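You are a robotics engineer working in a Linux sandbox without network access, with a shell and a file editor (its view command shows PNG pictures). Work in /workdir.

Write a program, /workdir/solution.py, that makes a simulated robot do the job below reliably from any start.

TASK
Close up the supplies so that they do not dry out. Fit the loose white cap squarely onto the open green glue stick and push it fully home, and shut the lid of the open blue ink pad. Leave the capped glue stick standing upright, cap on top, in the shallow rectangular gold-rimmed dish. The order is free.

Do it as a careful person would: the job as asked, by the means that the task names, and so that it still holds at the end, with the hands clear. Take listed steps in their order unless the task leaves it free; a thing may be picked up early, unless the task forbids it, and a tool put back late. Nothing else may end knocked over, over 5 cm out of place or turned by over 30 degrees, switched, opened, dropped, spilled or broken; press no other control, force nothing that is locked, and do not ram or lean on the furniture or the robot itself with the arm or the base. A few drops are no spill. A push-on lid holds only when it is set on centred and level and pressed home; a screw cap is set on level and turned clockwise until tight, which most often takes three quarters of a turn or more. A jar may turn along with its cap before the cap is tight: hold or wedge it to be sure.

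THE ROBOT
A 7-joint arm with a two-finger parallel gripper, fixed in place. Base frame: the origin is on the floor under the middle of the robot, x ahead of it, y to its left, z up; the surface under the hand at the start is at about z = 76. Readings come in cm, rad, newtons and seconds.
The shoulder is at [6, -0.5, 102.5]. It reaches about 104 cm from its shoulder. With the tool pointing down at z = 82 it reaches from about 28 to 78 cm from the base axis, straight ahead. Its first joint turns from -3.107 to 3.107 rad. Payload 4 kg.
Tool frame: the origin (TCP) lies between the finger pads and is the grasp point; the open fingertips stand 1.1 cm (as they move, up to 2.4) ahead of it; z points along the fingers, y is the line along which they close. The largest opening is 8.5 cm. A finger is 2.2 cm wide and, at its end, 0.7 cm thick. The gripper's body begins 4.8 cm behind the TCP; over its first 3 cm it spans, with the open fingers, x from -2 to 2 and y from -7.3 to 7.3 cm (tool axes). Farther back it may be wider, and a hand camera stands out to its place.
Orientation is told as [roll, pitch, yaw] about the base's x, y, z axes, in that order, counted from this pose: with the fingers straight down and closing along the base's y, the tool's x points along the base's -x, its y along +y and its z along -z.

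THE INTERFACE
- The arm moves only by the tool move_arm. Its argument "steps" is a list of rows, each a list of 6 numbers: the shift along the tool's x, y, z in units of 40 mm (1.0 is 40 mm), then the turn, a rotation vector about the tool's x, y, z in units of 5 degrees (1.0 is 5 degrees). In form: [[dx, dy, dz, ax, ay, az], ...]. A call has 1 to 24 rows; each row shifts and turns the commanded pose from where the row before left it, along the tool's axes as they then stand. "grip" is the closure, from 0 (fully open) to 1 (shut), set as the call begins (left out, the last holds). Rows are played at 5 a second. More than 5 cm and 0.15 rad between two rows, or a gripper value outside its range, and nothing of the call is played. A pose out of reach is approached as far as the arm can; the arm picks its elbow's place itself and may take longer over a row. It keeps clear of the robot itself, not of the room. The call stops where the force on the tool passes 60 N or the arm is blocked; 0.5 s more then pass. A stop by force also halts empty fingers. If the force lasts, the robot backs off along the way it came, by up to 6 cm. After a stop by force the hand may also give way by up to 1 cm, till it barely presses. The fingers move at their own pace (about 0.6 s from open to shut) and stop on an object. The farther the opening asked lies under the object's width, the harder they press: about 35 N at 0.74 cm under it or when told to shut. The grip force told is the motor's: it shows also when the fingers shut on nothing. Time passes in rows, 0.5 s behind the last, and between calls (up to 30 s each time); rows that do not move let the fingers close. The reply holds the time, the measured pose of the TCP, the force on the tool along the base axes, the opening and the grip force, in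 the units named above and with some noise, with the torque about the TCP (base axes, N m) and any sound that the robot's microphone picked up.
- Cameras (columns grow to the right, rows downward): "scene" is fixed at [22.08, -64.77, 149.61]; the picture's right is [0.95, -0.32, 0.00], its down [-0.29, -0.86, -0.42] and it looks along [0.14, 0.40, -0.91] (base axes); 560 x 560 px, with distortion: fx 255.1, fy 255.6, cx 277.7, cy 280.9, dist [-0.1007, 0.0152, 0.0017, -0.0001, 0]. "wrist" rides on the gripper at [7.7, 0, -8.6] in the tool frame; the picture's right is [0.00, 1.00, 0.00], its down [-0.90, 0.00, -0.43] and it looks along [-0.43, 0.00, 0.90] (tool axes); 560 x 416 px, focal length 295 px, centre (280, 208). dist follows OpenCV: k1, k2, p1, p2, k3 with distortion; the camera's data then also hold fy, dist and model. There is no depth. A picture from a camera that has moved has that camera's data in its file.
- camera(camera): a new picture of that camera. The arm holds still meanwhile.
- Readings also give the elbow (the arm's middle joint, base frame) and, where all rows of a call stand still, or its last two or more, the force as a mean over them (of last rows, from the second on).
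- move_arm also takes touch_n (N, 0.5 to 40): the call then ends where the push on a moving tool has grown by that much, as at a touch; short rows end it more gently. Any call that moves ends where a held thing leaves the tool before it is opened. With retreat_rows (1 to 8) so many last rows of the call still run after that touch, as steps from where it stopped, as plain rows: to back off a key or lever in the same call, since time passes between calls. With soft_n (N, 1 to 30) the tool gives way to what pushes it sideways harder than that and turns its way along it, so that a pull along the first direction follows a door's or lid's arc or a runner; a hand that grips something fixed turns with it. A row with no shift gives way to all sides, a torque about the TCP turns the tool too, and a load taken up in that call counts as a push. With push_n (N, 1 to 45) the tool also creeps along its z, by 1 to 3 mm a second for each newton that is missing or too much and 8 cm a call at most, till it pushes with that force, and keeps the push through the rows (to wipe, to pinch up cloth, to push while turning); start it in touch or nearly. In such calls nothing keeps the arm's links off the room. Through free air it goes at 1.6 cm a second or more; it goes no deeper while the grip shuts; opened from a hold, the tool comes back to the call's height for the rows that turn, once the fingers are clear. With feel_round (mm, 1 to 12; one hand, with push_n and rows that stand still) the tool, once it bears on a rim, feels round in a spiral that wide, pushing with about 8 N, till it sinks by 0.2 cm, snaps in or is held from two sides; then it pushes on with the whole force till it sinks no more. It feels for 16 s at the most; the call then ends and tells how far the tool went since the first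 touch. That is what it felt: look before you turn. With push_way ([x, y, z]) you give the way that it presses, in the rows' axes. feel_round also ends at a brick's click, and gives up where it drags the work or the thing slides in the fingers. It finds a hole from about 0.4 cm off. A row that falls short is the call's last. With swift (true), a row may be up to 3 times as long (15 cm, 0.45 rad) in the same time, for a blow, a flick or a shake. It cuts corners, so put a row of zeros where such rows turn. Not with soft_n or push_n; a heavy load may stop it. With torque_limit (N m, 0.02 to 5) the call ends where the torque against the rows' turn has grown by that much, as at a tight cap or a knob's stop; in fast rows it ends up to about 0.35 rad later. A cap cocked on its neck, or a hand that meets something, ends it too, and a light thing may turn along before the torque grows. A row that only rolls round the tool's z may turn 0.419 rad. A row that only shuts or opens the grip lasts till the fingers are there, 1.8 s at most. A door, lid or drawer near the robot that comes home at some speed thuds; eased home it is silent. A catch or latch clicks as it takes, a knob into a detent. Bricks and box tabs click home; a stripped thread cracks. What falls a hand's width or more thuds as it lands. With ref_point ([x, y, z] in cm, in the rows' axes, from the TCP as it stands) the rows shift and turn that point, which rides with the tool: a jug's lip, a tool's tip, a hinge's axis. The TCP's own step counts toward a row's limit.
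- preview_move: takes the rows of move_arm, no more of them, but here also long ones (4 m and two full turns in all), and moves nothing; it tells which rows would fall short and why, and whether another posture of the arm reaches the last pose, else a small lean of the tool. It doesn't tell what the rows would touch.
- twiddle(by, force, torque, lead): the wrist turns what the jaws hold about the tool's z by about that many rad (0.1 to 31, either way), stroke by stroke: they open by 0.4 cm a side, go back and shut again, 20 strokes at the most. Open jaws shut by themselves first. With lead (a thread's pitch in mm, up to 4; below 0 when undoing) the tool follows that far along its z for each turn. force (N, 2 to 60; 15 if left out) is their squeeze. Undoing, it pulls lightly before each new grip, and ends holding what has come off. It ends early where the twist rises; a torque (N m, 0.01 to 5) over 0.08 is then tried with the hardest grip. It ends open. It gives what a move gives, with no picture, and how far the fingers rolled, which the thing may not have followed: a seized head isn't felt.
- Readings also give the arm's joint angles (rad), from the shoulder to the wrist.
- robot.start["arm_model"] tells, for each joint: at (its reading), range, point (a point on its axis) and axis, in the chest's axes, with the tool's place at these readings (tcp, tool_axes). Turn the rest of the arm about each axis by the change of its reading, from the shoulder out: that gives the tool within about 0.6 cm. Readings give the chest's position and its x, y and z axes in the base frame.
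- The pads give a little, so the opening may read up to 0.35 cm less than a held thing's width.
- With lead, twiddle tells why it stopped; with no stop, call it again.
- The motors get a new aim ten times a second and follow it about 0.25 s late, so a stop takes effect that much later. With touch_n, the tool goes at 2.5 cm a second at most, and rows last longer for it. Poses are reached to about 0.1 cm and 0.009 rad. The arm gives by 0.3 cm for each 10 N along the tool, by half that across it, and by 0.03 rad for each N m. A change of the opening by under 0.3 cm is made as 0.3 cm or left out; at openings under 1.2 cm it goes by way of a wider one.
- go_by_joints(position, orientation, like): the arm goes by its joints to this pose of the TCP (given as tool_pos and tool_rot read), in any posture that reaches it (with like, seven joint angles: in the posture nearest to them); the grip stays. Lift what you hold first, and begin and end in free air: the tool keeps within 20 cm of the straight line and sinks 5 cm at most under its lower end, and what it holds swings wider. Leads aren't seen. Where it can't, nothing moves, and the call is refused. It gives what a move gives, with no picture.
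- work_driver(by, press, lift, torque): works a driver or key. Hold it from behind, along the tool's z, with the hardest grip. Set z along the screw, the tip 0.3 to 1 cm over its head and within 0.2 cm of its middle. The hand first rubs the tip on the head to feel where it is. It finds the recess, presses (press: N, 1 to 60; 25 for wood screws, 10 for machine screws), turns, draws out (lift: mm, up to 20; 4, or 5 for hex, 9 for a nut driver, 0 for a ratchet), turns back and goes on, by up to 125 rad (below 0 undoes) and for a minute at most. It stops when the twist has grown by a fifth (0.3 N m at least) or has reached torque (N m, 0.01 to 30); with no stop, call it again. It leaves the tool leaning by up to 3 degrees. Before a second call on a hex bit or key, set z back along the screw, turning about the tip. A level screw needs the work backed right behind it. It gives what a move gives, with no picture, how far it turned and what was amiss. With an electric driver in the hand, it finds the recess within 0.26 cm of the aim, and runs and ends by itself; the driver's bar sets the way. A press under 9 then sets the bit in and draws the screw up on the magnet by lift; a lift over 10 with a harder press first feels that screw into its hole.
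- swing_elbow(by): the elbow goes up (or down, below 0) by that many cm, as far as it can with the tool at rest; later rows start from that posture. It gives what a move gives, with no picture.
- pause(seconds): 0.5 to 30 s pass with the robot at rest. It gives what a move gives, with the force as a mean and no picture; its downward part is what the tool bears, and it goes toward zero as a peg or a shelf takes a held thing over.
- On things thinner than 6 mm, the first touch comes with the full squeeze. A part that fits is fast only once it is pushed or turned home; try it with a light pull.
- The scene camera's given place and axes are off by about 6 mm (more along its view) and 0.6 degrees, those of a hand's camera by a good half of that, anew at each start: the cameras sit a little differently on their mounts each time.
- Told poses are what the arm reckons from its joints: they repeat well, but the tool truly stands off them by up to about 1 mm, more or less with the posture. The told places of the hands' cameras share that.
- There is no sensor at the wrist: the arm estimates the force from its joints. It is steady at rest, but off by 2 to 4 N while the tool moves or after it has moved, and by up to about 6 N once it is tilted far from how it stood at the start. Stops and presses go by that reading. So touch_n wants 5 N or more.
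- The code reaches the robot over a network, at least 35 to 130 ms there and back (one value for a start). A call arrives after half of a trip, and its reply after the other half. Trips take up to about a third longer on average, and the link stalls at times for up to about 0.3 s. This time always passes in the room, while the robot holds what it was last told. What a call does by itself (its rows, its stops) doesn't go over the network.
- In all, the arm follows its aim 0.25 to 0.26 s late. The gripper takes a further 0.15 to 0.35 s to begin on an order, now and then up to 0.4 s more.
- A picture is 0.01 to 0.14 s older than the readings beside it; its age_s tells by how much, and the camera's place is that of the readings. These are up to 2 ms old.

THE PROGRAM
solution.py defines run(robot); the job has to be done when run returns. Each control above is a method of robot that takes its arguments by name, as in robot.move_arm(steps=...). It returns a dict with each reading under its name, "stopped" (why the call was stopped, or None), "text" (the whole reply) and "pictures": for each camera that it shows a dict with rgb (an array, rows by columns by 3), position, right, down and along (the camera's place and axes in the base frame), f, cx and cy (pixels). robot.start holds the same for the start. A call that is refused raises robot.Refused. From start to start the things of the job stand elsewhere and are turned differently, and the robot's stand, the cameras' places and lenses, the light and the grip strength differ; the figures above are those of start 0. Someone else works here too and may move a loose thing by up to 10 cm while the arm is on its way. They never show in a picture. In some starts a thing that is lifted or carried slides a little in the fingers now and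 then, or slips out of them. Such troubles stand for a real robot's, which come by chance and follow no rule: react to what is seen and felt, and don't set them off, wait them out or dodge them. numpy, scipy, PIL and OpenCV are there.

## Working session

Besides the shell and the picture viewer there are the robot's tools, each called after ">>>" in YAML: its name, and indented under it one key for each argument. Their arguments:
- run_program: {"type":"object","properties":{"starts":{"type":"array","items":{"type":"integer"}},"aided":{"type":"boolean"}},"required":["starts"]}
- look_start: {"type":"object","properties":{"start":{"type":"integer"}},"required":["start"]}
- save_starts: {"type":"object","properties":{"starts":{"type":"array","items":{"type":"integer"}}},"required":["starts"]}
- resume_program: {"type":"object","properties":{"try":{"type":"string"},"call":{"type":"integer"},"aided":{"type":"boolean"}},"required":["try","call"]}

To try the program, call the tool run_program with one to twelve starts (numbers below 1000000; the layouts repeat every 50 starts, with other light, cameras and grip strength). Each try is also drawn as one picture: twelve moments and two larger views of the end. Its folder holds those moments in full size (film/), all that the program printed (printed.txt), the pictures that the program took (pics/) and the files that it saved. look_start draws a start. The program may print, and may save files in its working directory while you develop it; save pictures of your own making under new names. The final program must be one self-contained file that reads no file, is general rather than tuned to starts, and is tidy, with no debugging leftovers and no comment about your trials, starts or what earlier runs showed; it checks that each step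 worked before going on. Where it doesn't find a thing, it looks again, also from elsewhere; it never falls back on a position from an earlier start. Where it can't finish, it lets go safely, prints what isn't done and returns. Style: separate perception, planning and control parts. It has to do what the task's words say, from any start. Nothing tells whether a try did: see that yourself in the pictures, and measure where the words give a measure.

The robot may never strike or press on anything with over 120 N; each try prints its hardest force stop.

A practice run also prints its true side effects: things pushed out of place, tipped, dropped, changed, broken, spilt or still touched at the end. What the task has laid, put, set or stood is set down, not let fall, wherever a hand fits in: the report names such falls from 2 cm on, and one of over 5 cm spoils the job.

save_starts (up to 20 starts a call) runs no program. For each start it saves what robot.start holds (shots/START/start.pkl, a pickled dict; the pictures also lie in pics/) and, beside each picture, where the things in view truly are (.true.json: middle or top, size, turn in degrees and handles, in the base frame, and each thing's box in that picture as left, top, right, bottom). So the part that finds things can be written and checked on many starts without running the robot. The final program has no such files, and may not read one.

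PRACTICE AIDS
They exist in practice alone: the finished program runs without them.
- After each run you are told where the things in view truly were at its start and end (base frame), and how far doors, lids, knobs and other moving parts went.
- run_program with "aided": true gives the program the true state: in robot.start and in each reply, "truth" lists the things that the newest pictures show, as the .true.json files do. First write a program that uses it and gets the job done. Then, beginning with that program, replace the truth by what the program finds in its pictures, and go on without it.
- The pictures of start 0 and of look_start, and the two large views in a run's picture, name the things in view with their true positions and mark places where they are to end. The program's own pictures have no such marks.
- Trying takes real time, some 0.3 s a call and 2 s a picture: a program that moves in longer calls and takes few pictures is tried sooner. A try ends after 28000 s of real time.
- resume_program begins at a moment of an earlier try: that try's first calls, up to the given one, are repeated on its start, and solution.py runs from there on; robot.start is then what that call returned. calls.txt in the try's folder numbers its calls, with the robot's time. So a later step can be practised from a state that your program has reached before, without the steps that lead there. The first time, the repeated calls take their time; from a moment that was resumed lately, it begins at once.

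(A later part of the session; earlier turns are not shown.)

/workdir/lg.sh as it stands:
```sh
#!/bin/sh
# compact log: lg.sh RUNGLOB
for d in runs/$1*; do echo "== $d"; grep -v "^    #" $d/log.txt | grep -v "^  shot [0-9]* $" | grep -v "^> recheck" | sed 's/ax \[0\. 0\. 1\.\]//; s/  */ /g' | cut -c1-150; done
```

>>> run_program:
  starts: [300,321,327,347,349,313]
  aided: true

```text
start 300: the program ran to its end; ended at 585 s after 253 calls; force stops 0; side effects: none; picture: runs/040_start300/film.png
truly, at the start (base frame, cm): glue stick middle [65.4, -24.7, 80.1], turned -111.0 degrees; blue ink pad lid middle [64.6, -41.5, 80.5], turned to 110.1 degrees (shut 0.0, open 150.0); gold-rimmed dish middle [35.2, -85.9, 77.1], turned 135.0 degrees; memories stamp middle [19.1, -44.5, 77.5], turned 130.0 degrees; red ink pad lid middle [6.5, -48.7, 77.6], turned to -0.0 degrees (shut 0.0, open 150.0); red ink pad middle [6.4, -48.8, 76.7], turned 135.0 degrees; crepe glue eraser middle [12.7, -33.9, 76.5], turned 147.0 degrees; hello stamp middle [26.2, -51.6, 77.5], turned 139.0 degrees; white chipboard tag middle [26.9, -35.4, 76.1], turned 126.0 degrees; brown chipboard tag middle [33.9, -42.4, 76.1], turned 142.0 degrees; pencil middle [33.9, -59.4, 76.4], turned -137.0 degrees; spray cleaner middle [-14.8, -60.1, 89.5], turned -25.0 degrees; daylight lamp switch rocker middle [-17.6, -68.6, 106.3], turned to 7.0 degrees (shut -7.0, open 7.0); ball-tipped scoring stylus middle [22.0, -72.9, 76.4], turned 23.0 degrees; red marker cap middle [44.2, -47.0, 76.8], turned 121.0 degrees; felt wiping block middle [-6.4, -70.0, 77.4], turned 143.0 degrees
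truly, at the end (base frame, cm): glue stick middle [53.7, -38.0, 80.1], turned -17.0 degrees; blue ink pad lid middle [68.8, -37.5, 77.6], turned to -0.0 degrees (shut 0.0, open 150.0); gold-rimmed dish middle [35.2, -85.9, 77.1], turned 135.0 degrees; glue stick cap middle [55.9, -30.4, 77.3], turned 135.0 degrees; red marker middle [48.8, -44.4, 76.8], turned 120.0 degrees; red marker cap middle [44.2, -47.0, 76.8], turned 120.0 degrees; blue ink pad middle [68.7, -37.6, 76.7], turned 135.0 degrees; brown chipboard tag middle [33.9, -42.4, 76.1], turned 142.0 degrees; white chipboard tag middle [26.9, -35.4, 76.1], turned 126.0 degrees; gold button middle [51.8, -55.8, 76.8], turned 169.0 degrees; clear charm box middle [50.0, -59.1, 77.6], turned 123.0 degrees; hello stamp middle [26.2, -51.6, 77.5], turned 139.0 degrees; memories stamp middle [19.1, -44.5, 77.5], turned 130.0 degrees; pencil middle [33.9, -59.4, 76.4], turned -137.0 degrees; crepe glue eraser middle [12.7, -33.9, 76.5], turned 147.0 degrees; trimmer rail middle [54.1, -67.2, 77.8], turned to -0.0 degrees (shut 0.0, open 100.0)
truly, parts that move: blue ink pad lid turns from 0 (shut) to 150 (open) degrees: 110.1 at the start, 0 to 110.1 on the way, -0 at the end; red ink pad lid turns from 0 (shut) to 150 (open) degrees: -0 at the start, -0 to -0 on the way, -0 at the end; daylight lamp switch rocker turns from -7 (shut) to 7 (open) degrees: 7 at the start, 7 to 7 on the way, 7 at the end; trimmer rail turns from 0 (shut) to 100 (open) degrees: -0 at the start, -0 to -0 on the way, -0 at the end
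set-up stick
Setback: the stick is no longer where it was.
Setback: what was held has slipped out.
enough
t=585 calls=252 pics=43 cpu=119

start 321: the program ran to its end; ended at 371 s after 161 calls; force stops 0; side effects: none; picture: runs/040_start321/film.png
truly, at the start (base frame, cm): glue stick middle [59.0, -44.7, 80.1], turned -39.0 degrees; blue ink pad lid middle [64.6, -48.6, 80.5], turned to 110.1 degrees (shut 0.0, open 150.0); gold-rimmed dish middle [35.2, -93.0, 77.1], turned 135.0 degrees; crepe glue eraser middle [12.7, -41.0, 76.5], turned 147.0 degrees; spray cleaner trigger middle [-18.2, -65.6, 98.5], turned to -0.0 degrees (shut 0.0, open 20.0); middle left embellishment cabinet drawer middle [-29.2, -54.1, 100.8], slid to 0.0 (shut 0.0, open 12.5); red ink pad lid middle [6.5, -55.8, 77.6], turned to -0.0 degrees (shut 0.0, open 150.0); red ink pad middle [6.4, -55.9, 76.7], turned 135.0 degrees; memories stamp middle [19.1, -51.6, 77.5], turned 130.0 degrees; bottom left embellishment cabinet drawer middle [-29.2, -54.1, 93.0], slid to 0.0 (shut 0.0, open 12.5); top middle embellishment cabinet drawer middle [-36.7, -46.6, 108.5], slid to 0.0 (shut 0.0, open 12.5); middle middle embellishment cabinet drawer middle [-36.7, -46.6, 100.8], slid to 0.0 (shut 0.0, open 12.5); white chipboard tag middle [26.9, -42.4, 76.1], turned 126.0 degrees; spray cleaner middle [-14.8, -67.2, 89.5], turned -25.0 degrees; daylight lamp switch rocker middle [-17.6, -75.6, 106.3], turned to 7.0 degrees (shut -7.0, open 7.0); bottom middle embellishment cabinet drawer middle [-36.7, -46.6, 93.0], slid to 0.0 (shut 0.0, open 12.5)
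truly, at the end (base frame, cm): glue stick middle [53.8, -44.0, 80.1], turned -111.0 degrees; blue ink pad lid middle [68.8, -44.5, 77.6], turned to -0.0 degrees (shut 0.0, open 150.0); gold-rimmed dish middle [35.2, -93.0, 77.1], turned 135.0 degrees; glue stick cap middle [55.9, -37.5, 77.3], turned 135.0 degrees; red marker middle [48.8, -51.4, 76.8], turned 121.0 degrees; blue ink pad middle [68.7, -44.6, 76.7], turned 135.0 degrees; red marker cap middle [44.2, -54.1, 76.8], turned 121.0 degrees; brown chipboard tag middle [33.9, -49.5, 76.1], turned 142.0 degrees; white chipboard tag middle [26.9, -42.4, 76.1], turned 126.0 degrees; clear charm box middle [50.0, -66.2, 77.6], turned 123.0 degrees; hello stamp middle [26.2, -58.7, 77.5], turned 139.0 degrees; memories stamp middle [19.1, -51.6, 77.5], turned 130.0 degrees; pencil middle [33.9, -66.5, 76.4], turned -137.0 degrees; crepe glue eraser middle [12.7, -41.0, 76.5], turned 147.0 degrees; trimmer rail middle [54.1, -74.3, 77.8], turned to -0.0 degrees (shut 0.0, open 100.0)
truly, parts that move: blue ink pad lid turns from 0 (shut) to 150 (open) degrees: 110.1 at the start, -0 to 110.1 on the way, -0 at the end; spray cleaner trigger turns from 0 (shut) to 20 (open) degrees: -0 at the start, -0 to -0 on the way, -0 at the end; middle left embellishment cabinet drawer slides from 0 (shut) to 125 (open) mm: 0 at the start, 0 to 0 on the way, 0 at the end; red ink pad lid turns from 0 (shut) to 150 (open) degrees: -0 at the start, -0 to -0 on the way, -0 at the end; bottom left embellishment cabinet drawer slides from 0 (shut) to 125 (open) mm: 0 at the start, 0 to 0 on the way, 0 at the end; top middle embellishment cabinet drawer slides from 0 (shut) to 125 (open) mm: 0 at the start, 0 to 0 on the way,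 0 at the end; middle middle embellishment cabinet drawer slides from 0 (shut) to 125 (open) mm: 0 at the start, 0 to 0 on the way, 0 at the end; daylight lamp switch rocker turns from -7 (shut) to 7 (open) degrees: 7 at the start, 7 to 7 on the way, 7 at the end
set-up stick
enough
t=371 calls=160 pics=28 cpu=76

start 327: the program ran to its end; ended at 405 s after 158 calls; force stops 0; side effects: none; picture: runs/040_start327/film.png
truly, at the start (base frame, cm): glue stick middle [53.4, 25.9, 80.1], turned 35.0 degrees; blue ink pad lid middle [75.0, 16.3, 80.5], turned to 110.1 degrees (shut 0.0, open 150.0); gold-rimmed dish middle [85.7, -35.9, 77.1], turned 180.0 degrees; white chipboard tag middle [44.0, -6.0, 76.1], turned 171.0 degrees; brown chipboard tag middle [54.0, -6.0, 76.1], turned -173.0 degrees; memories stamp middle [45.0, -18.0, 77.5], turned 175.0 degrees; hello stamp middle [55.0, -18.0, 77.5], turned -176.0 degrees; red marker cap middle [64.5, -2.0, 76.8], turned 166.0 degrees; crepe glue eraser middle [33.0, -15.0, 76.5], turned -168.0 degrees; red marker middle [65.9, 3.1, 76.8], turned 166.0 degrees; glue stick cap middle [61.0, 18.0, 77.3], turned 180.0 degrees; pencil middle [66.0, -18.0, 76.4], turned -92.0 degrees; red ink pad lid middle [39.0, -29.9, 77.6], turned to -0.0 degrees (shut 0.0, open 150.0)
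truly, at the end (base frame, cm): glue stick middle [65.9, 13.5, 80.1], turned 106.0 degrees; blue ink pad lid middle [75.1, 22.1, 77.6], turned to -0.0 degrees (shut 0.0, open 150.0); glue stick cap middle [61.0, 18.0, 77.3], turned 180.0 degrees; red marker middle [65.9, 3.1, 76.8], turned 166.0 degrees; red marker cap middle [64.5, -2.0, 76.8], turned 166.0 degrees; blue ink pad middle [75.1, 22.0, 76.7], turned 180.0 degrees; brown chipboard tag middle [54.0, -6.0, 76.1], turned -173.0 degrees; white chipboard tag middle [44.0, -6.0, 76.1], turned 171.0 degrees; gold button middle [76.1, -2.8, 76.8], turned -146.0 degrees; clear charm box middle [77.2, -6.5, 77.6], turned 168.0 degrees; hello stamp middle [55.0, -18.0, 77.5], turned -176.0 degrees; memories stamp middle [45.0, -18.0, 77.5], turned 175.0 degrees; pencil middle [66.0, -18.0, 76.4], turned -92.0 degrees; crepe glue eraser middle [33.0, -15.0, 76.5], turned -168.0 degrees; trimmer rail middle [85.8, -9.3, 77.8], turned to -0.0 degrees (shut 0.0, open 100.0)
truly, parts that move: blue ink pad lid turns from 0 (shut) to 150 (open) degrees: 110.1 at the start, -0 to 110.1 on the way, -0 at the end; red ink pad lid turns from 0 (shut) to 150 (open) degrees: -0 at the start, -0 to -0 on the way, -0 at the end; spray cleaner trigger turns from 0 (shut) to 20 (open) degrees: -0 at the start, -0 to -0 on the way, -0 at the end; daylight lamp switch rocker turns from -7 (shut) to 7 (open) degrees: 7 at the start, 7 to 7 on the way, 7 at the end; middle left embellishment cabinet drawer slides from 0 (shut) to 125 (open) mm: 0 at the start, 0 to 0 on the way, 0 at the end; bottom left embellishment cabinet drawer slides from 0 (shut) to 125 (open) mm: 0 at the start, 0 to 0 on the way, 0 at the end; top middle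 embellishment cabinet drawer slides from 0 (shut) to 125 (open) mm: 0 at the start, 0 to 0 on the way, 0 at the end; middle middle embellishment cabinet drawer slides from 0 (shut) to 125 (open) mm: 0 at the start, 0 to 0 on the way, 0 at the end
set-up stick
Setback: the arm fell short of its aim.
enough
t=405 calls=157 pics=25 cpu=88

start 347: the program ran to its end; ended at 987 s after 344 calls; force stops 0; side effects: none; picture: runs/040_start347/film.png
truly, at the start (base frame, cm): glue stick middle [63.4, -15.8, 80.1], turned -17.0 degrees; blue ink pad lid middle [64.6, -41.5, 80.5], turned to 110.1 degrees (shut 0.0, open 150.0); gold-rimmed dish middle [35.2, -85.9, 77.1], turned 135.0 degrees; white chipboard tag middle [26.9, -35.4, 76.1], turned 126.0 degrees; crepe glue eraser middle [12.7, -33.9, 76.5], turned 147.0 degrees; memories stamp middle [19.1, -44.5, 77.5], turned 130.0 degrees; brown chipboard tag middle [33.9, -42.4, 76.1], turned 142.0 degrees; hello stamp middle [26.2, -51.6, 77.5], turned 139.0 degrees; red marker cap middle [44.2, -47.0, 76.8], turned 121.0 degrees; red ink pad lid middle [6.5, -48.7, 77.6], turned to -0.0 degrees (shut 0.0, open 150.0)
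truly, at the end (base frame, cm): glue stick middle [63.4, -15.8, 80.1], turned -17.0 degrees; blue ink pad lid middle [68.7, -37.4, 77.6], turned to -0.0 degrees (shut 0.0, open 150.0); gold-rimmed dish middle [35.2, -85.9, 77.1], turned 135.0 degrees; glue stick cap middle [58.0, -32.0, 77.3], turned 20.0 degrees; red marker middle [48.8, -44.4, 76.8], turned 121.0 degrees; blue ink pad middle [68.6, -37.5, 76.7], turned 135.0 degrees; red marker cap middle [44.2, -47.0, 76.8], turned 121.0 degrees; brown chipboard tag middle [33.9, -42.4, 76.1], turned 142.0 degrees; gold button middle [51.8, -55.8, 76.8], turned 169.0 degrees; white chipboard tag middle [26.9, -35.4, 76.1], turned 126.0 degrees; clear charm box middle [50.0, -59.1, 77.6], turned 123.0 degrees; hello stamp middle [26.2, -51.6, 77.5], turned 139.0 degrees; pencil middle [33.9, -59.4, 76.4], turned -137.0 degrees; memories stamp middle [19.1, -44.5, 77.5], turned 130.0 degrees; trimmer rail middle [54.1, -67.2, 77.8], turned to -0.0 degrees (shut 0.0, open 100.0); black offcut middle [46.9, -69.0, 76.6], its own corners [[52.3, -67.5, 76.4], [43.8, -64.3, 76.3], [41.4, -70.4, 76.5], [50.0, -73.7, 76.5]], 100% lying open
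truly, parts that move: blue ink pad lid turns from 0 (shut) to 150 (open) degrees: 110.1 at the start, -0 to 110.1 on the way, -0 at the end; red ink pad lid turns from 0 (shut) to 150 (open) degrees: -0 at the start, -0 to -0 on the way, -0 at the end; trimmer rail turns from 0 (shut) to 100 (open) degrees: -0 at the start, -0 to -0 on the way, -0 at the end; spray cleaner trigger turns from 0 (shut) to 20 (open) degrees: -0 at the start, -0 to -0 on the way, -0 at the end
set-up cap_lying
enough
t=987 calls=343 pics=61 cpu=287

start 349: the program ran to its end; ended at 627 s after 268 calls; force stops 0; side effects: none; picture: runs/040_start349/film.png
truly, at the start (base frame, cm): glue stick middle [61.8, -26.0, 80.1], turned 171.0 degrees; blue ink pad lid middle [64.6, -41.5, 80.5], turned to 110.1 degrees (shut 0.0, open 150.0); gold-rimmed dish middle [35.2, -85.9, 77.1], turned 135.0 degrees; glue stick cap middle [55.9, -30.4, 77.3], turned 135.0 degrees
truly, at the end (base frame, cm): glue stick middle [53.9, -36.1, 80.1], turned -172.0 degrees; blue ink pad lid middle [66.0, -40.5, 78.0], turned to 5.9 degrees (shut 0.0, open 150.0); gold-rimmed dish middle [35.2, -85.9, 77.1], turned 135.0 degrees; glue stick cap middle [55.9, -30.4, 77.3], turned 135.0 degrees; red marker middle [48.8, -44.4, 76.8], turned 121.0 degrees; blue ink pad middle [65.9, -40.5, 76.7], turned 132.0 degrees; red marker cap middle [44.2, -47.0, 76.8], turned 121.0 degrees; brown chipboard tag middle [33.9, -42.4, 76.1], turned 142.0 degrees; white chipboard tag middle [26.9, -35.4, 76.1], turned 126.0 degrees; gold button middle [51.8, -55.8, 76.8], turned 169.0 degrees; gold button middle [52.7, -57.7, 77.4], turned -38.0 degrees; clear charm box middle [50.0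, -59.1, 77.6], turned 123.0 degrees; gold button middle [46.8, -59.0, 76.8], turned -106.0 degrees; gold button middle [51.1, -59.9, 77.1], turned -55.0 degrees; hello stamp middle [26.2, -51.6, 77.5], turned 139.0 degrees; memories stamp middle [19.1, -44.5, 77.5], turned 130.0 degrees
truly, parts that move: blue ink pad lid turns from 0 (shut) to 150 (open) degrees: 110.1 at the start, -0 to 110.1 on the way, 5.9 at the end; red ink pad lid turns from 0 (shut) to 150 (open) degrees: -0 at the start, -0 to -0 on the way, -0 at the end; trimmer rail turns from 0 (shut) to 100 (open) degrees: -0 at the start, -0 to -0 on the way, -0 at the end
set-up stick
Setback: the hand met something on its way.
Setback: what was held has slipped out.
Setback: the stick is no longer where it was.
enough
t=627 calls=267 pics=46 cpu=110

start 313: the program ran to its end; ended at 227 s after 89 calls; force stops 0; side effects: none; picture: runs/040_start313/film.png
truly, at the start (base frame, cm): glue stick middle [59.8, 10.7, 80.1], turned 152.0 degrees; blue ink pad lid middle [75.0, 16.3, 80.5], turned to 110.1 degrees (shut 0.0, open 150.0); gold-rimmed dish middle [85.7, -35.8, 77.1], turned 180.0 degrees; red ink pad lid middle [39.0, -29.9, 77.6], turned to -0.0 degrees (shut 0.0, open 150.0); memories stamp middle [45.0, -18.0, 77.5], turned 175.0 degrees; red ink pad middle [39.0, -30.0, 76.7], turned -180.0 degrees; hello stamp middle [55.0, -18.0, 77.5], turned -176.0 degrees; spray cleaner trigger middle [28.6, -54.3, 98.5], turned to -0.0 degrees (shut 0.0, open 20.0); daylight lamp switch rocker middle [36.0, -61.0, 106.3], turned to 7.0 degrees (shut -7.0, open 7.0); crepe glue eraser middle [33.0, -15.0, 76.5], turned -168.0 degrees; spray cleaner middle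 [32.0, -53.0, 89.5], turned 20.0 degrees; pencil middle [66.0, -18.0, 76.4], turned -92.0 degrees; ball-tipped scoring stylus middle [67.1, -36.0, 76.4], turned 68.0 degrees; white chipboard tag middle [44.0, -6.0, 76.1], turned 171.0 degrees; brown chipboard tag middle [54.0, -6.0, 76.1], turned -173.0 degrees; small white bowl middle [57.0, -52.0, 78.1], turned -180.0 degrees
truly, at the end (base frame, cm): glue stick middle [59.7, 10.7, 80.1], turned 152.0 degrees; blue ink pad lid middle [75.1, 22.2, 77.6], turned to -0.0 degrees (shut 0.0, open 150.0); gold-rimmed dish middle [85.7, -35.8, 77.1], turned 180.0 degrees; glue stick cap middle [61.0, 18.0, 77.3], turned -180.0 degrees; red marker middle [65.9, 3.1, 76.8], turned 166.0 degrees; red marker cap middle [64.5, -2.0, 76.8], turned 166.0 degrees; blue ink pad middle [75.1, 22.0, 76.7], turned 180.0 degrees; brown chipboard tag middle [54.0, -6.0, 76.1], turned -173.0 degrees; white chipboard tag middle [44.0, -6.0, 76.1], turned 171.0 degrees; clear charm box middle [77.2, -6.5, 77.6], turned 168.0 degrees; hello stamp middle [55.0, -18.0, 77.5], turned -176.0 degrees; memories stamp middle [45.0, -18.0, 77.5], turned 175.0 degrees; pencil middle [66.0, -18.0, 76.4], turned -92.0 degrees; crepe glue eraser middle [33.0, -15.0, 76.5], turned -168.0 degrees; trimmer rail middle [85.8, -9.3, 77.8], turned to -0.0 degrees (shut 0.0, open 100.0)
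truly, parts that move: blue ink pad lid turns from 0 (shut) to 150 (open) degrees: 110.1 at the start, -0 to 110.1 on the way, -0 at the end; red ink pad lid turns from 0 (shut) to 150 (open) degrees: -0 at the start, -0 to -0 on the way, -0 at the end; spray cleaner trigger turns from 0 (shut) to 20 (open) degrees: -0 at the start, -0 to -0 on the way, -0 at the end; daylight lamp switch rocker turns from -7 (shut) to 7 (open) degrees: 7 at the start, 7 to 7 on the way, 7 at the end; bottom left embellishment cabinet drawer slides from 0 (shut) to 125 (open) mm: 0 at the start, 0 to 0 on the way, 0 at the end; trimmer rail turns from 0 (shut) to 100 (open) degrees: -0 at the start, -0 to -0 on the way, -0 at the end
set-up stick
Setback: the arm fell short of its aim.
enough
t=227 calls=88 pics=16 cpu=75
```

```bash
cd /workdir; ./lg.sh 040_start349 | sed -n '/check_lid/,$p' | grep -v "> examine\|> locate" | head -80;  ./lg.sh 040_start347 | sed -n '/SETUP/,$p' | grep -v "> examine\|> locate\|note stick" | head -60; python elb.py 040 | head -14; grep REFUSED runs/040*/log.txt | cut -c1-330
```

```text
> check_lid
 note pad shutpad q0.85 mid [ 68.72 -37.38 77.82] TRUE [68.6, -37.5, 76.7] tilt 0
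 note stick open q0.52 mid [ 62.04 -26.01 80.15] TRUE [61.8, -26.0, 80.1] tilt 0
> pick stick
 note stick open q0.47 mid [ 61.9 -25.96 80.15] TRUE [61.8, -26.0, 80.1] tilt 0
 note stick open q0.44 mid [ 61.88 -25.98 80.15] TRUE [61.8, -26.0, 80.1] tilt 0
> lower_onto
 REFUSED go_by_joints it found no way there; nothing moved {'position': [73.25, -28.26, 98.0], 'orientation': [0.0, -0.52, -0.78], 'like': [-0.3, 0.75
 shot 10 held open q0.56 mid [ 74.11 -29.22 79.47] ax [-0.71 0.71 0. ] TRUE [74.1, -29.4, 79.4] tilt 90
< lower_onto True
> let_go
SETUP DONE stick edge [ 70.61388487 -32.69763007 76. ] out [0.70681822 0.70739523 0. ]
 note stick capped q0.70 mid [ 72.85 -32.07 77.47] ax [ 0.74 -0.56 -0.37] TRUE [72.2, -31.7, 77.2] tilt 90
> stand_up stick
> shove stick
< shove raised Blocked('the hand met something on its way')
< stand_up raised Blocked('the hand met something on its way')
> free_hand
 note stick open q0.66 mid [ 72.44 -31.81 77.43] ax [ 0.79 -0.55 -0.27] TRUE [72.2, -31.7, 77.2] tilt 90
> stand_up stick
> shove stick
 note stick open q0.73 mid [ 75.8 -34.13 77.73] ax [ 0.77 -0.53 -0.36] TRUE [75.5, -34.0, 77.2] tilt 90
> stand_up stick
> pick stick
 note stick open q0.35 mid [ 75.71 -34.06 77.73] ax [ 0.74 -0.57 -0.36] TRUE [75.5, -34.0, 77.2] tilt 90
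 note stick open q0.28 mid [ 76.11 -34.34 77.73] ax [ 0.74 -0.57 -0.36] TRUE [75.5, -34.0, 77.2] tilt 90
> lower_onto
< lower_onto raised Setback('what was held has slipped out')
< stand_up raised Setback('what was held has slipped out')
> free_hand
 note stick open q0.86 mid [ 59.08 -26.45 77.13] ax [ 0.97 -0.25 0. ] TRUE [59.1, -26.5, 77.3] tilt 90
> stand_up stick
> pick stick
 note stick open q0.68 mid [ 59.05 -26.42 77.13] ax [ 0.97 -0.25 0. ] TRUE [59.1, -26.5, 77.3] tilt 90
 note stick open q0.66 mid [ 59.03 -26.42 77.13] ax [ 0.97 -0.25 0. ] TRUE [59.1, -26.5, 77.3] tilt 90
> lower_onto
 shot 24 held open q0.62 mid [ 61.91 -26.16 78.95] ax [0.41 0.9 0.13] SLID TRUE [62.0, -25.9, 79.3] tilt 81
 shot 25 held open q0.62 mid [ 62.02 -25.89 79.56] ax [0.42 0.91 0.01] TRUE [62.1, -25.6, 79.9] tilt 88
< lower_onto True
> let_go
 note stick open q0.80 mid [ 62.24 -25.57 77.11] ax [ 0.42 0.91 -0.02] TRUE [62.2, -25.6, 77.2] tilt 90
> stand_up stick
> pick stick
 note stick open q0.55 mid [ 62.08 -25.82 77.11] ax [ 0.42 0.91 -0.02] TRUE [62.2, -25.6, 77.2] tilt 90
< recheck None
< pick raised Setback('the stick is no longer where it was')
< stand_up raised Setback('the stick is no longer where it was')
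> free_hand
 note stick open q0.80 mid [ 60.37 -31.71 77.1 ] ax [ 0.23 0.97 -0.03] TRUE [60.3, -31.7, 77.3] tilt 90
> stand_up stick
> pick stick
 note stick open q0.73 mid [ 60.35 -31.61 77.1 ] ax [ 0.22 0.97 -0.03] TRUE [60.3, -31.7, 77.3] tilt 90
 note stick open q0.63 mid [ 60.38 -31.39 77.1 ] ax [ 0.22 0.97 -0.03] TRUE [60.3, -31.7, 77.3] tilt 90
> lower_onto
 shot 34 held open q0.79 mid [ 54.02 -35.88 79.14] ax [-0.6 -0.8 0.01] SLID TRUE [54.0, -35.9, 79.2] tilt 83
 shot 35 held open q0.76 mid [ 53.99 -36.09 79.38] ax [-0.6 -0.8 -0. ] TRUE [54.0, -36.0, 79.4] tilt 83
< lower_onto True
> let_go
 note stick open q0.76 mid [ 54.02 -35.91 76.99] ax [-0.6 -0.79 0.09] TRUE [53.9, -35.9, 77.2] tilt 90
> stand_up stick
> pick stick
 note stick open q0.58 mid [ 54.07 -35.75 76.99] ax [-0.59 -0.8 0.09] TRUE [53.9, -35.9, 77.2] tilt 90
 note stick open q0.45 mid [ 54.08 -35.75 76.99] ax [-0.59 -0.8 0.09] TRUE [53.9, -35.9, 77.2] tilt 90
> lower_onto
 shot 40 held open q0.63 mid [ 54.25 -36.22 81.55] ax [ 0.1 -0.07 0.99] SLID TRUE [54.0, -36.2, 82.0] tilt 6
 shot 41 held open q0.63 mid [ 54.02 -36.11 82.36] TRUE [53.8, -36.0, 82.8] tilt 1
 shot 42 held open q0.59 mid [ 54.11 -36.14 79.73] TRUE [53.8, -36.0, 80.2] tilt 1
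< lower_onto True
> let_go
 note stick open q0.50 mid [ 54.1 -36.05 80.15] TRUE [53.9, -36.1, 80.1] tilt 0
 note cap cap q0.82 mid [ 55.93 -30.34 77.35] TRUE [55.9, -30.4, 77.3] tilt 0
Traceback (most recent call last):
 File "solution.py", line 1767, in run
 _run(spy)
 ~~~~^^^^^
 File "solution.py", line 1704, in run
 job.do()
 ~~~~~~^^
 File "solution.py", line 1698, in do
 self.repeat(self.next_stick_step, lambda: self.stick_stored, 45)
SETUP DONE cap_lying edge [ 64.26255111 -34.36510543 76. ] out [-0.7074233 0.70679012 -0. ]
 note cap cap q0.73 mid [ 63.45 -33.46 77.29] ax [-0.77 -0.63 0. ] TRUE [63.4, -33.3, 77.3] tilt 89
> stand_up cap
> shove cap
 note cap cap q0.90 mid [ 60.94 -36.37 77.29] ax [-0.34 -0.94 -0. ] TRUE [60.9, -36.5, 77.3] tilt 89
> stand_up cap
> shove cap
 note cap cap q0.91 mid [ 59.61 -40.25 77.29] ax [ 0.01 -1. 0. ] TRUE [59.7, -40.2, 77.3] tilt 89
> stand_up cap
> pick cap
 note cap cap q0.87 mid [ 59.66 -40.22 77.29] ax [ 0. -1. 0.] TRUE [59.7, -40.2, 77.3] tilt 89
 note cap cap q0.84 mid [ 59.66 -40.21 77.29] ax [ 0. -1. 0.] TRUE [59.7, -40.2, 77.3] tilt 89
> lower_onto
 shot 49 held cap q0.77 mid [ 59.97 -28. 79.42] ax [-0.46 -0.89 0. ] TRUE [60.0, -28.0, 79.5] tilt 89
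< lower_onto True
> let_go
 note cap cap q0.83 mid [ 59.84 -28.04 77.29] ax [-0.46 -0.89 0. ] TRUE [59.9, -28.0, 77.3] tilt 89
> stand_up cap
> pick cap
 note cap cap q0.74 mid [ 59.88 -27.97 77.29] ax [-0.48 -0.88 0. ] TRUE [59.9, -28.0, 77.3] tilt 89
 note cap cap q0.76 mid [ 59.87 -27.99 77.29] ax [-0.47 -0.88 0. ] TRUE [59.9, -28.0, 77.3] tilt 89
> lower_onto
 shot 56 held cap q0.73 mid [ 57.98 -32.01 79.53] ax [ 0. -0. 1.] TRUE [58.0, -32.0, 79.6] tilt 0
 shot 57 held cap q0.72 mid [ 58.04 -32.01 77.35] ax [-0. 0. 1.] TRUE [58.0, -32.0, 77.4] tilt 0
< lower_onto True
> let_go
 note cap cap q0.90 mid [ 57.96 -32.07 77.35] TRUE [58.0, -32.0, 77.3] tilt 0
Traceback (most recent call last):
 File "solution.py", line 1767, in run
 _run(spy)
 ~~~~^^^^^
 File "solution.py", line 1704, in run
 job.do()
 ~~~~~~^^
 File "solution.py", line 1698, in do
 self.repeat(self.next_stick_step, lambda: self.stick_stored, 45)
 ~~~~~~~~~~~^^^^^^^^^^^^^^^^^^^^^^^^^^^^^^^^^^^^^^^^^^^^^^^^^^^^^
 File "solution.py", line 1683, in repeat
 step()
 ~~~~^^
 File "solution.py", line 1666, in next_stick_step
 self.fit_cap()
 ~~~~~~~~~~~~^^
 File "solution.py", line 1814, in stop
 def stop(self): raise SystemError('enough')
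 ^^^^^^^^^^^^^^^^^^^^^^^^^^^
SystemError: enough

954 fk err [0.35436033 1.99323829]
0 5 794 [0.  0.4 2.2 8.9]
5 15 7 [-0.9  0.   0.7  0.8]
15 25 10 [ 2.5  7.4 10.  10.3]
25 35 7 [1.9 2.4 3.  3.1]
35 45 14 [0.6 5.6 6.7 6.8]
after joints [0.2 0.5 0.7 0.9]
all [ 0.3  3.1 15.6 18.6]
('040_start313', 55, 'move', '> lower_onto') [-6.  6. 16.] [-16.  26.  12.] [-0.09  1.2  -1.69  0.94 -1.78 -1.68  3.06]
('040_start347', 172, 'move', '> locate cap') [ 0.  0. 45.] [-9. -0. 45.] [-0.21 -0.34  0.47  2.16  0.53  0.56 -0.52]
('040_start349', 186, 'move', '> locate stick') [ 0. 85. 30.] [-7. 67. 35.] [-1.26  0.65 -0.47  1.52 -0.4   0.96  1.64]
('040_start327', 56, 'move', '> lower_onto') [-8.  7. 16.] [-14.  24.  12.] [ 0.08  1.3  -1.92  0.85 -1.52 -1.8   3.06]
('040_start349', 110, 'move', '> shove stick') [  0. -11.  40.] [  6. -11.  40.] [-0.13  0.77  0.33  1.76  0.5  -0.04 -0.83]
('040_start347', 68, 'move', '> lower_onto') [ -11. -105.   30.] [ -17. -104.   30.] [-1.19  1.24 -1.06  1.19 -2.6  -1.    1.19]
runs/040_start300/log.txt:  REFUSED go_by_joints it found no way there; nothing moved {'position': [60.63, -28.24, 98.0], 'orientation': [0.0, -0.52, -2.36], 'like': [-0.26, 1.05, 0.0, 0.48, 0.47, 1.86, 1.12]}
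runs/040_start313/log.txt:  REFUSED go_by_joints it found no way there; nothing moved {'position': [72.7, 31.52, 98.0], 'orientation': [-0.0, -0.34, 0.0], 'like': [0.51, 0.9, 0.0, 0.71, 0.17, 1.23, 2.6]}
runs/040_start321/log.txt:  REFUSED go_by_joints it found no way there; nothing moved {'position': [73.42, -35.6, 98.0], 'orientation': [-0.0, -0.35, -0.79], 'like': [-0.44, 0.97, 0.0, 0.57, 0.12, 1.27, 2.78]}
runs/040_start327/log.txt:  REFUSED go_by_joints it found no way there; nothing moved {'position': [75.78, 31.63, 98.0], 'orientation': [0.0, -0.34, -0.0], 'like': [0.49, 1.02, 0.0, 0.46, 0.16, 1.36, 2.64]}
runs/040_start347/log.txt:  REFUSED go_by_joints it found no way there; nothing moved {'position': [60.22, -31.33, 98.0], 'orientation': [-0.0, -0.52, 0.79], 'like': [-0.77, 0.79, 0.0, 1.01, -0.53, 1.36, -1.46]}
runs/040_start349/log.txt:  REFUSED go_by_joints it found no way there; nothing moved {'position': [73.25, -28.26, 98.0], 'orientation': [0.0, -0.52, -0.78], 'like': [-0.3, 0.75, 0.0, 1.09, 0.31, 0.85, 2.5]}
```

```bash
cd /workdir; ./lg.sh 040_start300 | sed -n '/SETUP/,$p' | grep -v "> examine\|> locate" | head -50;  ./lg.sh 040_start321 | sed -n '/SETUP/,$p' | grep -v "> examine\|> locate" | head -30; for s in 327 313; do grep -B7 -m1 "fell short" runs/040_start$s/log.txt | cut -c1-190; done
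```

```text
SETUP DONE stick edge [ 65.04222579 -33.58863198 76. ] out [-0.70599892 0.70821291 -0. ]
 note stick open q0.78 mid [ 63.64 -32.85 77.12] ax [ 0.83 0.55 -0.06] TRUE [63.7, -32.7, 77.2] tilt 90
> stand_up stick
> shove stick
 note stick open q0.77 mid [ 66.96 -30.18 77.12] ax [ 0.83 0.56 -0.06] TRUE [67.1, -30.1, 77.2] tilt 90
> stand_up stick
> pick stick
 note stick open q0.65 mid [ 66.91 -30.24 77.12] ax [ 0.81 0.58 -0.06] TRUE [67.1, -30.1, 77.2] tilt 90
 note stick open q0.60 mid [ 66.89 -30.25 77.12] ax [ 0.82 0.57 -0.06] TRUE [67.1, -30.1, 77.2] tilt 90
> lower_onto
 shot 18 held open q0.63 mid [ 64.03 -26.12 79.26] ax [0.41 0.91 0.03] SLID TRUE [64.1, -25.8, 79.5] tilt 86
 shot 19 held open q0.61 mid [ 64.06 -26.02 79.42] ax [ 0.41 0.91 -0. ] TRUE [64.2, -25.7, 79.7] tilt 88
< lower_onto True
> let_go
 note stick open q0.80 mid [ 64.22 -25.87 77.1 ] ax [ 0.42 0.91 -0.02] TRUE [64.3, -25.8, 77.3] tilt 90
> stand_up stick
> pick stick
< recheck None
< pick raised Setback('the stick is no longer where it was')
< stand_up raised Setback('the stick is no longer where it was')
> free_hand
 note stick open q0.78 mid [ 68.94 -22.85 77.13] ax [ 0.84 0.54 -0.06] TRUE [69.0, -22.8, 77.3] tilt 90
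> stand_up stick
> pick stick
 note stick open q0.70 mid [ 68.91 -22.9 77.13] ax [ 0.83 0.56 -0.06] TRUE [69.0, -22.8, 77.3] tilt 90
 note stick open q0.62 mid [ 68.91 -22.88 77.13] ax [ 0.83 0.56 -0.06] TRUE [69.0, -22.8, 77.3] tilt 90
> lower_onto
 shot 27 held open q0.72 mid [ 54.02 -38.02 78.18] ax [-0.62 -0.78 0.03] SLID TRUE [53.8, -38.2, 78.4] tilt 86
 shot 28 held open q0.70 mid [ 54.07 -38.02 79.42] ax [-0.62 -0.78 -0. ] TRUE [53.9, -38.2, 79.7] tilt 88
< lower_onto True
> let_go
 note stick open q0.66 mid [ 53.51 -38.49 77.75] ax [-0.63 -0.76 0.15] TRUE [53.9, -38.2, 77.2] tilt 90
> stand_up stick
> pick stick
 note stick open q0.35 mid [ 53.56 -38.56 77.75] ax [-0.6 -0.79 0.15] TRUE [53.9, -38.2, 77.2] tilt 90
 note stick open q0.36 mid [ 53.36 -38.97 77.75] ax [-0.58 -0.8 0.15] TRUE [53.9, -38.2, 77.2] tilt 90
> lower_onto
< lower_onto raised Setback('what was held has slipped out')
< stand_up raised Setback('what was held has slipped out')
> free_hand
 note stick open q0.77 mid [ 50.8 -33.87 76.77] ax [-0.79 -0.61 0.05] TRUE [50.8, -33.9, 77.3] tilt 90
> stand_up stick
> pick stick
 note stick open q0.56 mid [ 51.18 -33.57 76.77] ax [-0.79 -0.61 0.05] TRUE [50.8, -33.9, 77.3] tilt 90
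 note stick open q0.61 mid [ 51.21 -33.57 76.77] ax [-0.79 -0.61 0.05] TRUE [50.8, -33.9, 77.3] tilt 90
> lower_onto
 shot 37 held open q0.69 mid [ 54.56 -38.1 81.83] ax [ 0.18 -0.03 0.98] SLID TRUE [54.3, -38.0, 82.4] tilt 10
 shot 38 held open q0.66 mid [ 54. -38.01 82.37] ax [-0. 0. 1.] TRUE [53.6, -37.9, 82.8] tilt 1
 shot 39 held open q0.70 mid [ 54. -38.06 79.71] TRUE [53.7, -37.9, 80.2] tilt 1
< lower_onto True
SETUP DONE stick edge [ 70.53368691 -39.7857545 76. ] out [0.70695378 0.70725975 0. ]
 note stick capped q0.66 mid [ 81.16 -40.43 77.51] ax [ 0.78 -0.56 -0.27] TRUE [80.6, -40.1, 77.3] tilt 90
> stand_up stick
> pick stick
 note stick capped q0.47 mid [ 81.18 -40.42 77.51] ax [ 0.78 -0.57 -0.27] TRUE [80.6, -40.1, 77.3] tilt 90
 note stick capped q0.35 mid [ 81.16 -40.47 77.51] ax [ 0.78 -0.56 -0.27] TRUE [80.6, -40.1, 77.3] tilt 90
> lower_onto
 shot 17 held capped q0.55 mid [ 54.21 -43.7 78.99] ax [0.66 0.73 0.18] SLID TRUE [53.6, -44.5, 78.9] tilt 105
 shot 18 held capped q0.50 mid [ 53.95 -43.98 79.4 ] ax [0.67 0.74 0. ] TRUE [53.3, -44.8, 79.5] tilt 95
< lower_onto True
> let_go
 note stick open q0.81 mid [ 53.4 -44.59 76.96] ax [-0.66 -0.75 -0.01] TRUE [53.3, -44.8, 77.2] tilt 90
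> stand_up stick
> pick stick
 note stick open q0.63 mid [ 53.63 -44.44 76.96] ax [-0.67 -0.75 -0.01] TRUE [53.3, -44.8, 77.2] tilt 90
 note stick open q0.59 mid [ 53.64 -44.43 76.96] ax [-0.67 -0.75 -0.01] TRUE [53.3, -44.8, 77.2] tilt 90
> lower_onto
 shot 23 held open q0.62 mid [ 53.97 -44.03 82.26] TRUE [53.8, -44.0, 82.8] tilt 1
 shot 24 held open q0.63 mid [ 54.02 -44.04 79.62] ax [-0. 0. 1.] TRUE [53.8, -44.0, 80.2] tilt 1
< lower_onto True
> let_go
 note stick open q0.55 mid [ 53.81 -43.88 80.15] TRUE [53.8, -44.0, 80.1] tilt 0
 note cap cap q0.84 mid [ 55.87 -37.26 77.35] TRUE [55.9, -37.5, 77.3] tilt 0
Traceback (most recent call last):
 File "solution.py", line 1767, in run
 _run(spy)
 ~~~~^^^^^
 File "solution.py", line 1704, in run
 job.do()
 ~~~~~~^^
< lower_onto raised Blocked('the arm fell short of its aim')
    #50 move n=4  [62.14, 16.03, 98.03] F [-0.8, -0.3, 2.2] w 2.43 32.4 q [0.46, 0.44, -0.11, 1.83, -2.0, -0.64, 1.44] t 135.8   
    #51 move n=4  [63.51, 17.86, 98.04] F [-1.1, 0.1, 2.2] w 2.43 31.6 q [0.29, 0.5, -0.31, 1.64, -2.27, -0.76, 1.79] t 137.1   
    #52 move n=4  [64.97, 19.82, 98.02] F [-0.9, -0.4, 2.0] w 2.43 32.5 q [0.2, 0.6, -0.44, 1.4, -2.46, -0.95, 2.05] t 138.5   
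    #53 move n=8  [66.41, 21.95, 98.05] F [-0.2, 0.8, 0.1] w 2.43 32.4 q [-0.06, 0.78, -0.83, 1.18, -2.5, -1.12, 2.86] t 140.6   
    #54 swin n=0  [66.4, 21.94, 98.08] F [-0.2, -0.6, 0.3] w 2.43 31.9 q [0.11, 0.69, -0.44, 1.19, -2.83, -1.04, 3.06] t 142.2   {'out of reach, approached as far as the arm can': 'row 1'}
    #55 move n=8  [67.35, 23.05, 98.05] F [-1.3, 0.3, 0.6] w 2.43 31.8 q [-0.09, 1.2, -1.69, 0.94, -1.78, -1.68, 3.06] t 144.2   {'out of reach, approached as far as the arm can': 'row 4 (ro
    #56 swin n=0  [67.33, 23.06, 98.08] F [-1.3, 0.1, 0.7] w 2.43 32.0 q [-0.09, 1.2, -1.68, 0.94, -1.79, -1.68, 3.06] t 145.0   {'out of reach, approached as far as the arm can': 'row 1'}
< lower_onto raised Blocked('the arm fell short of its aim')
```

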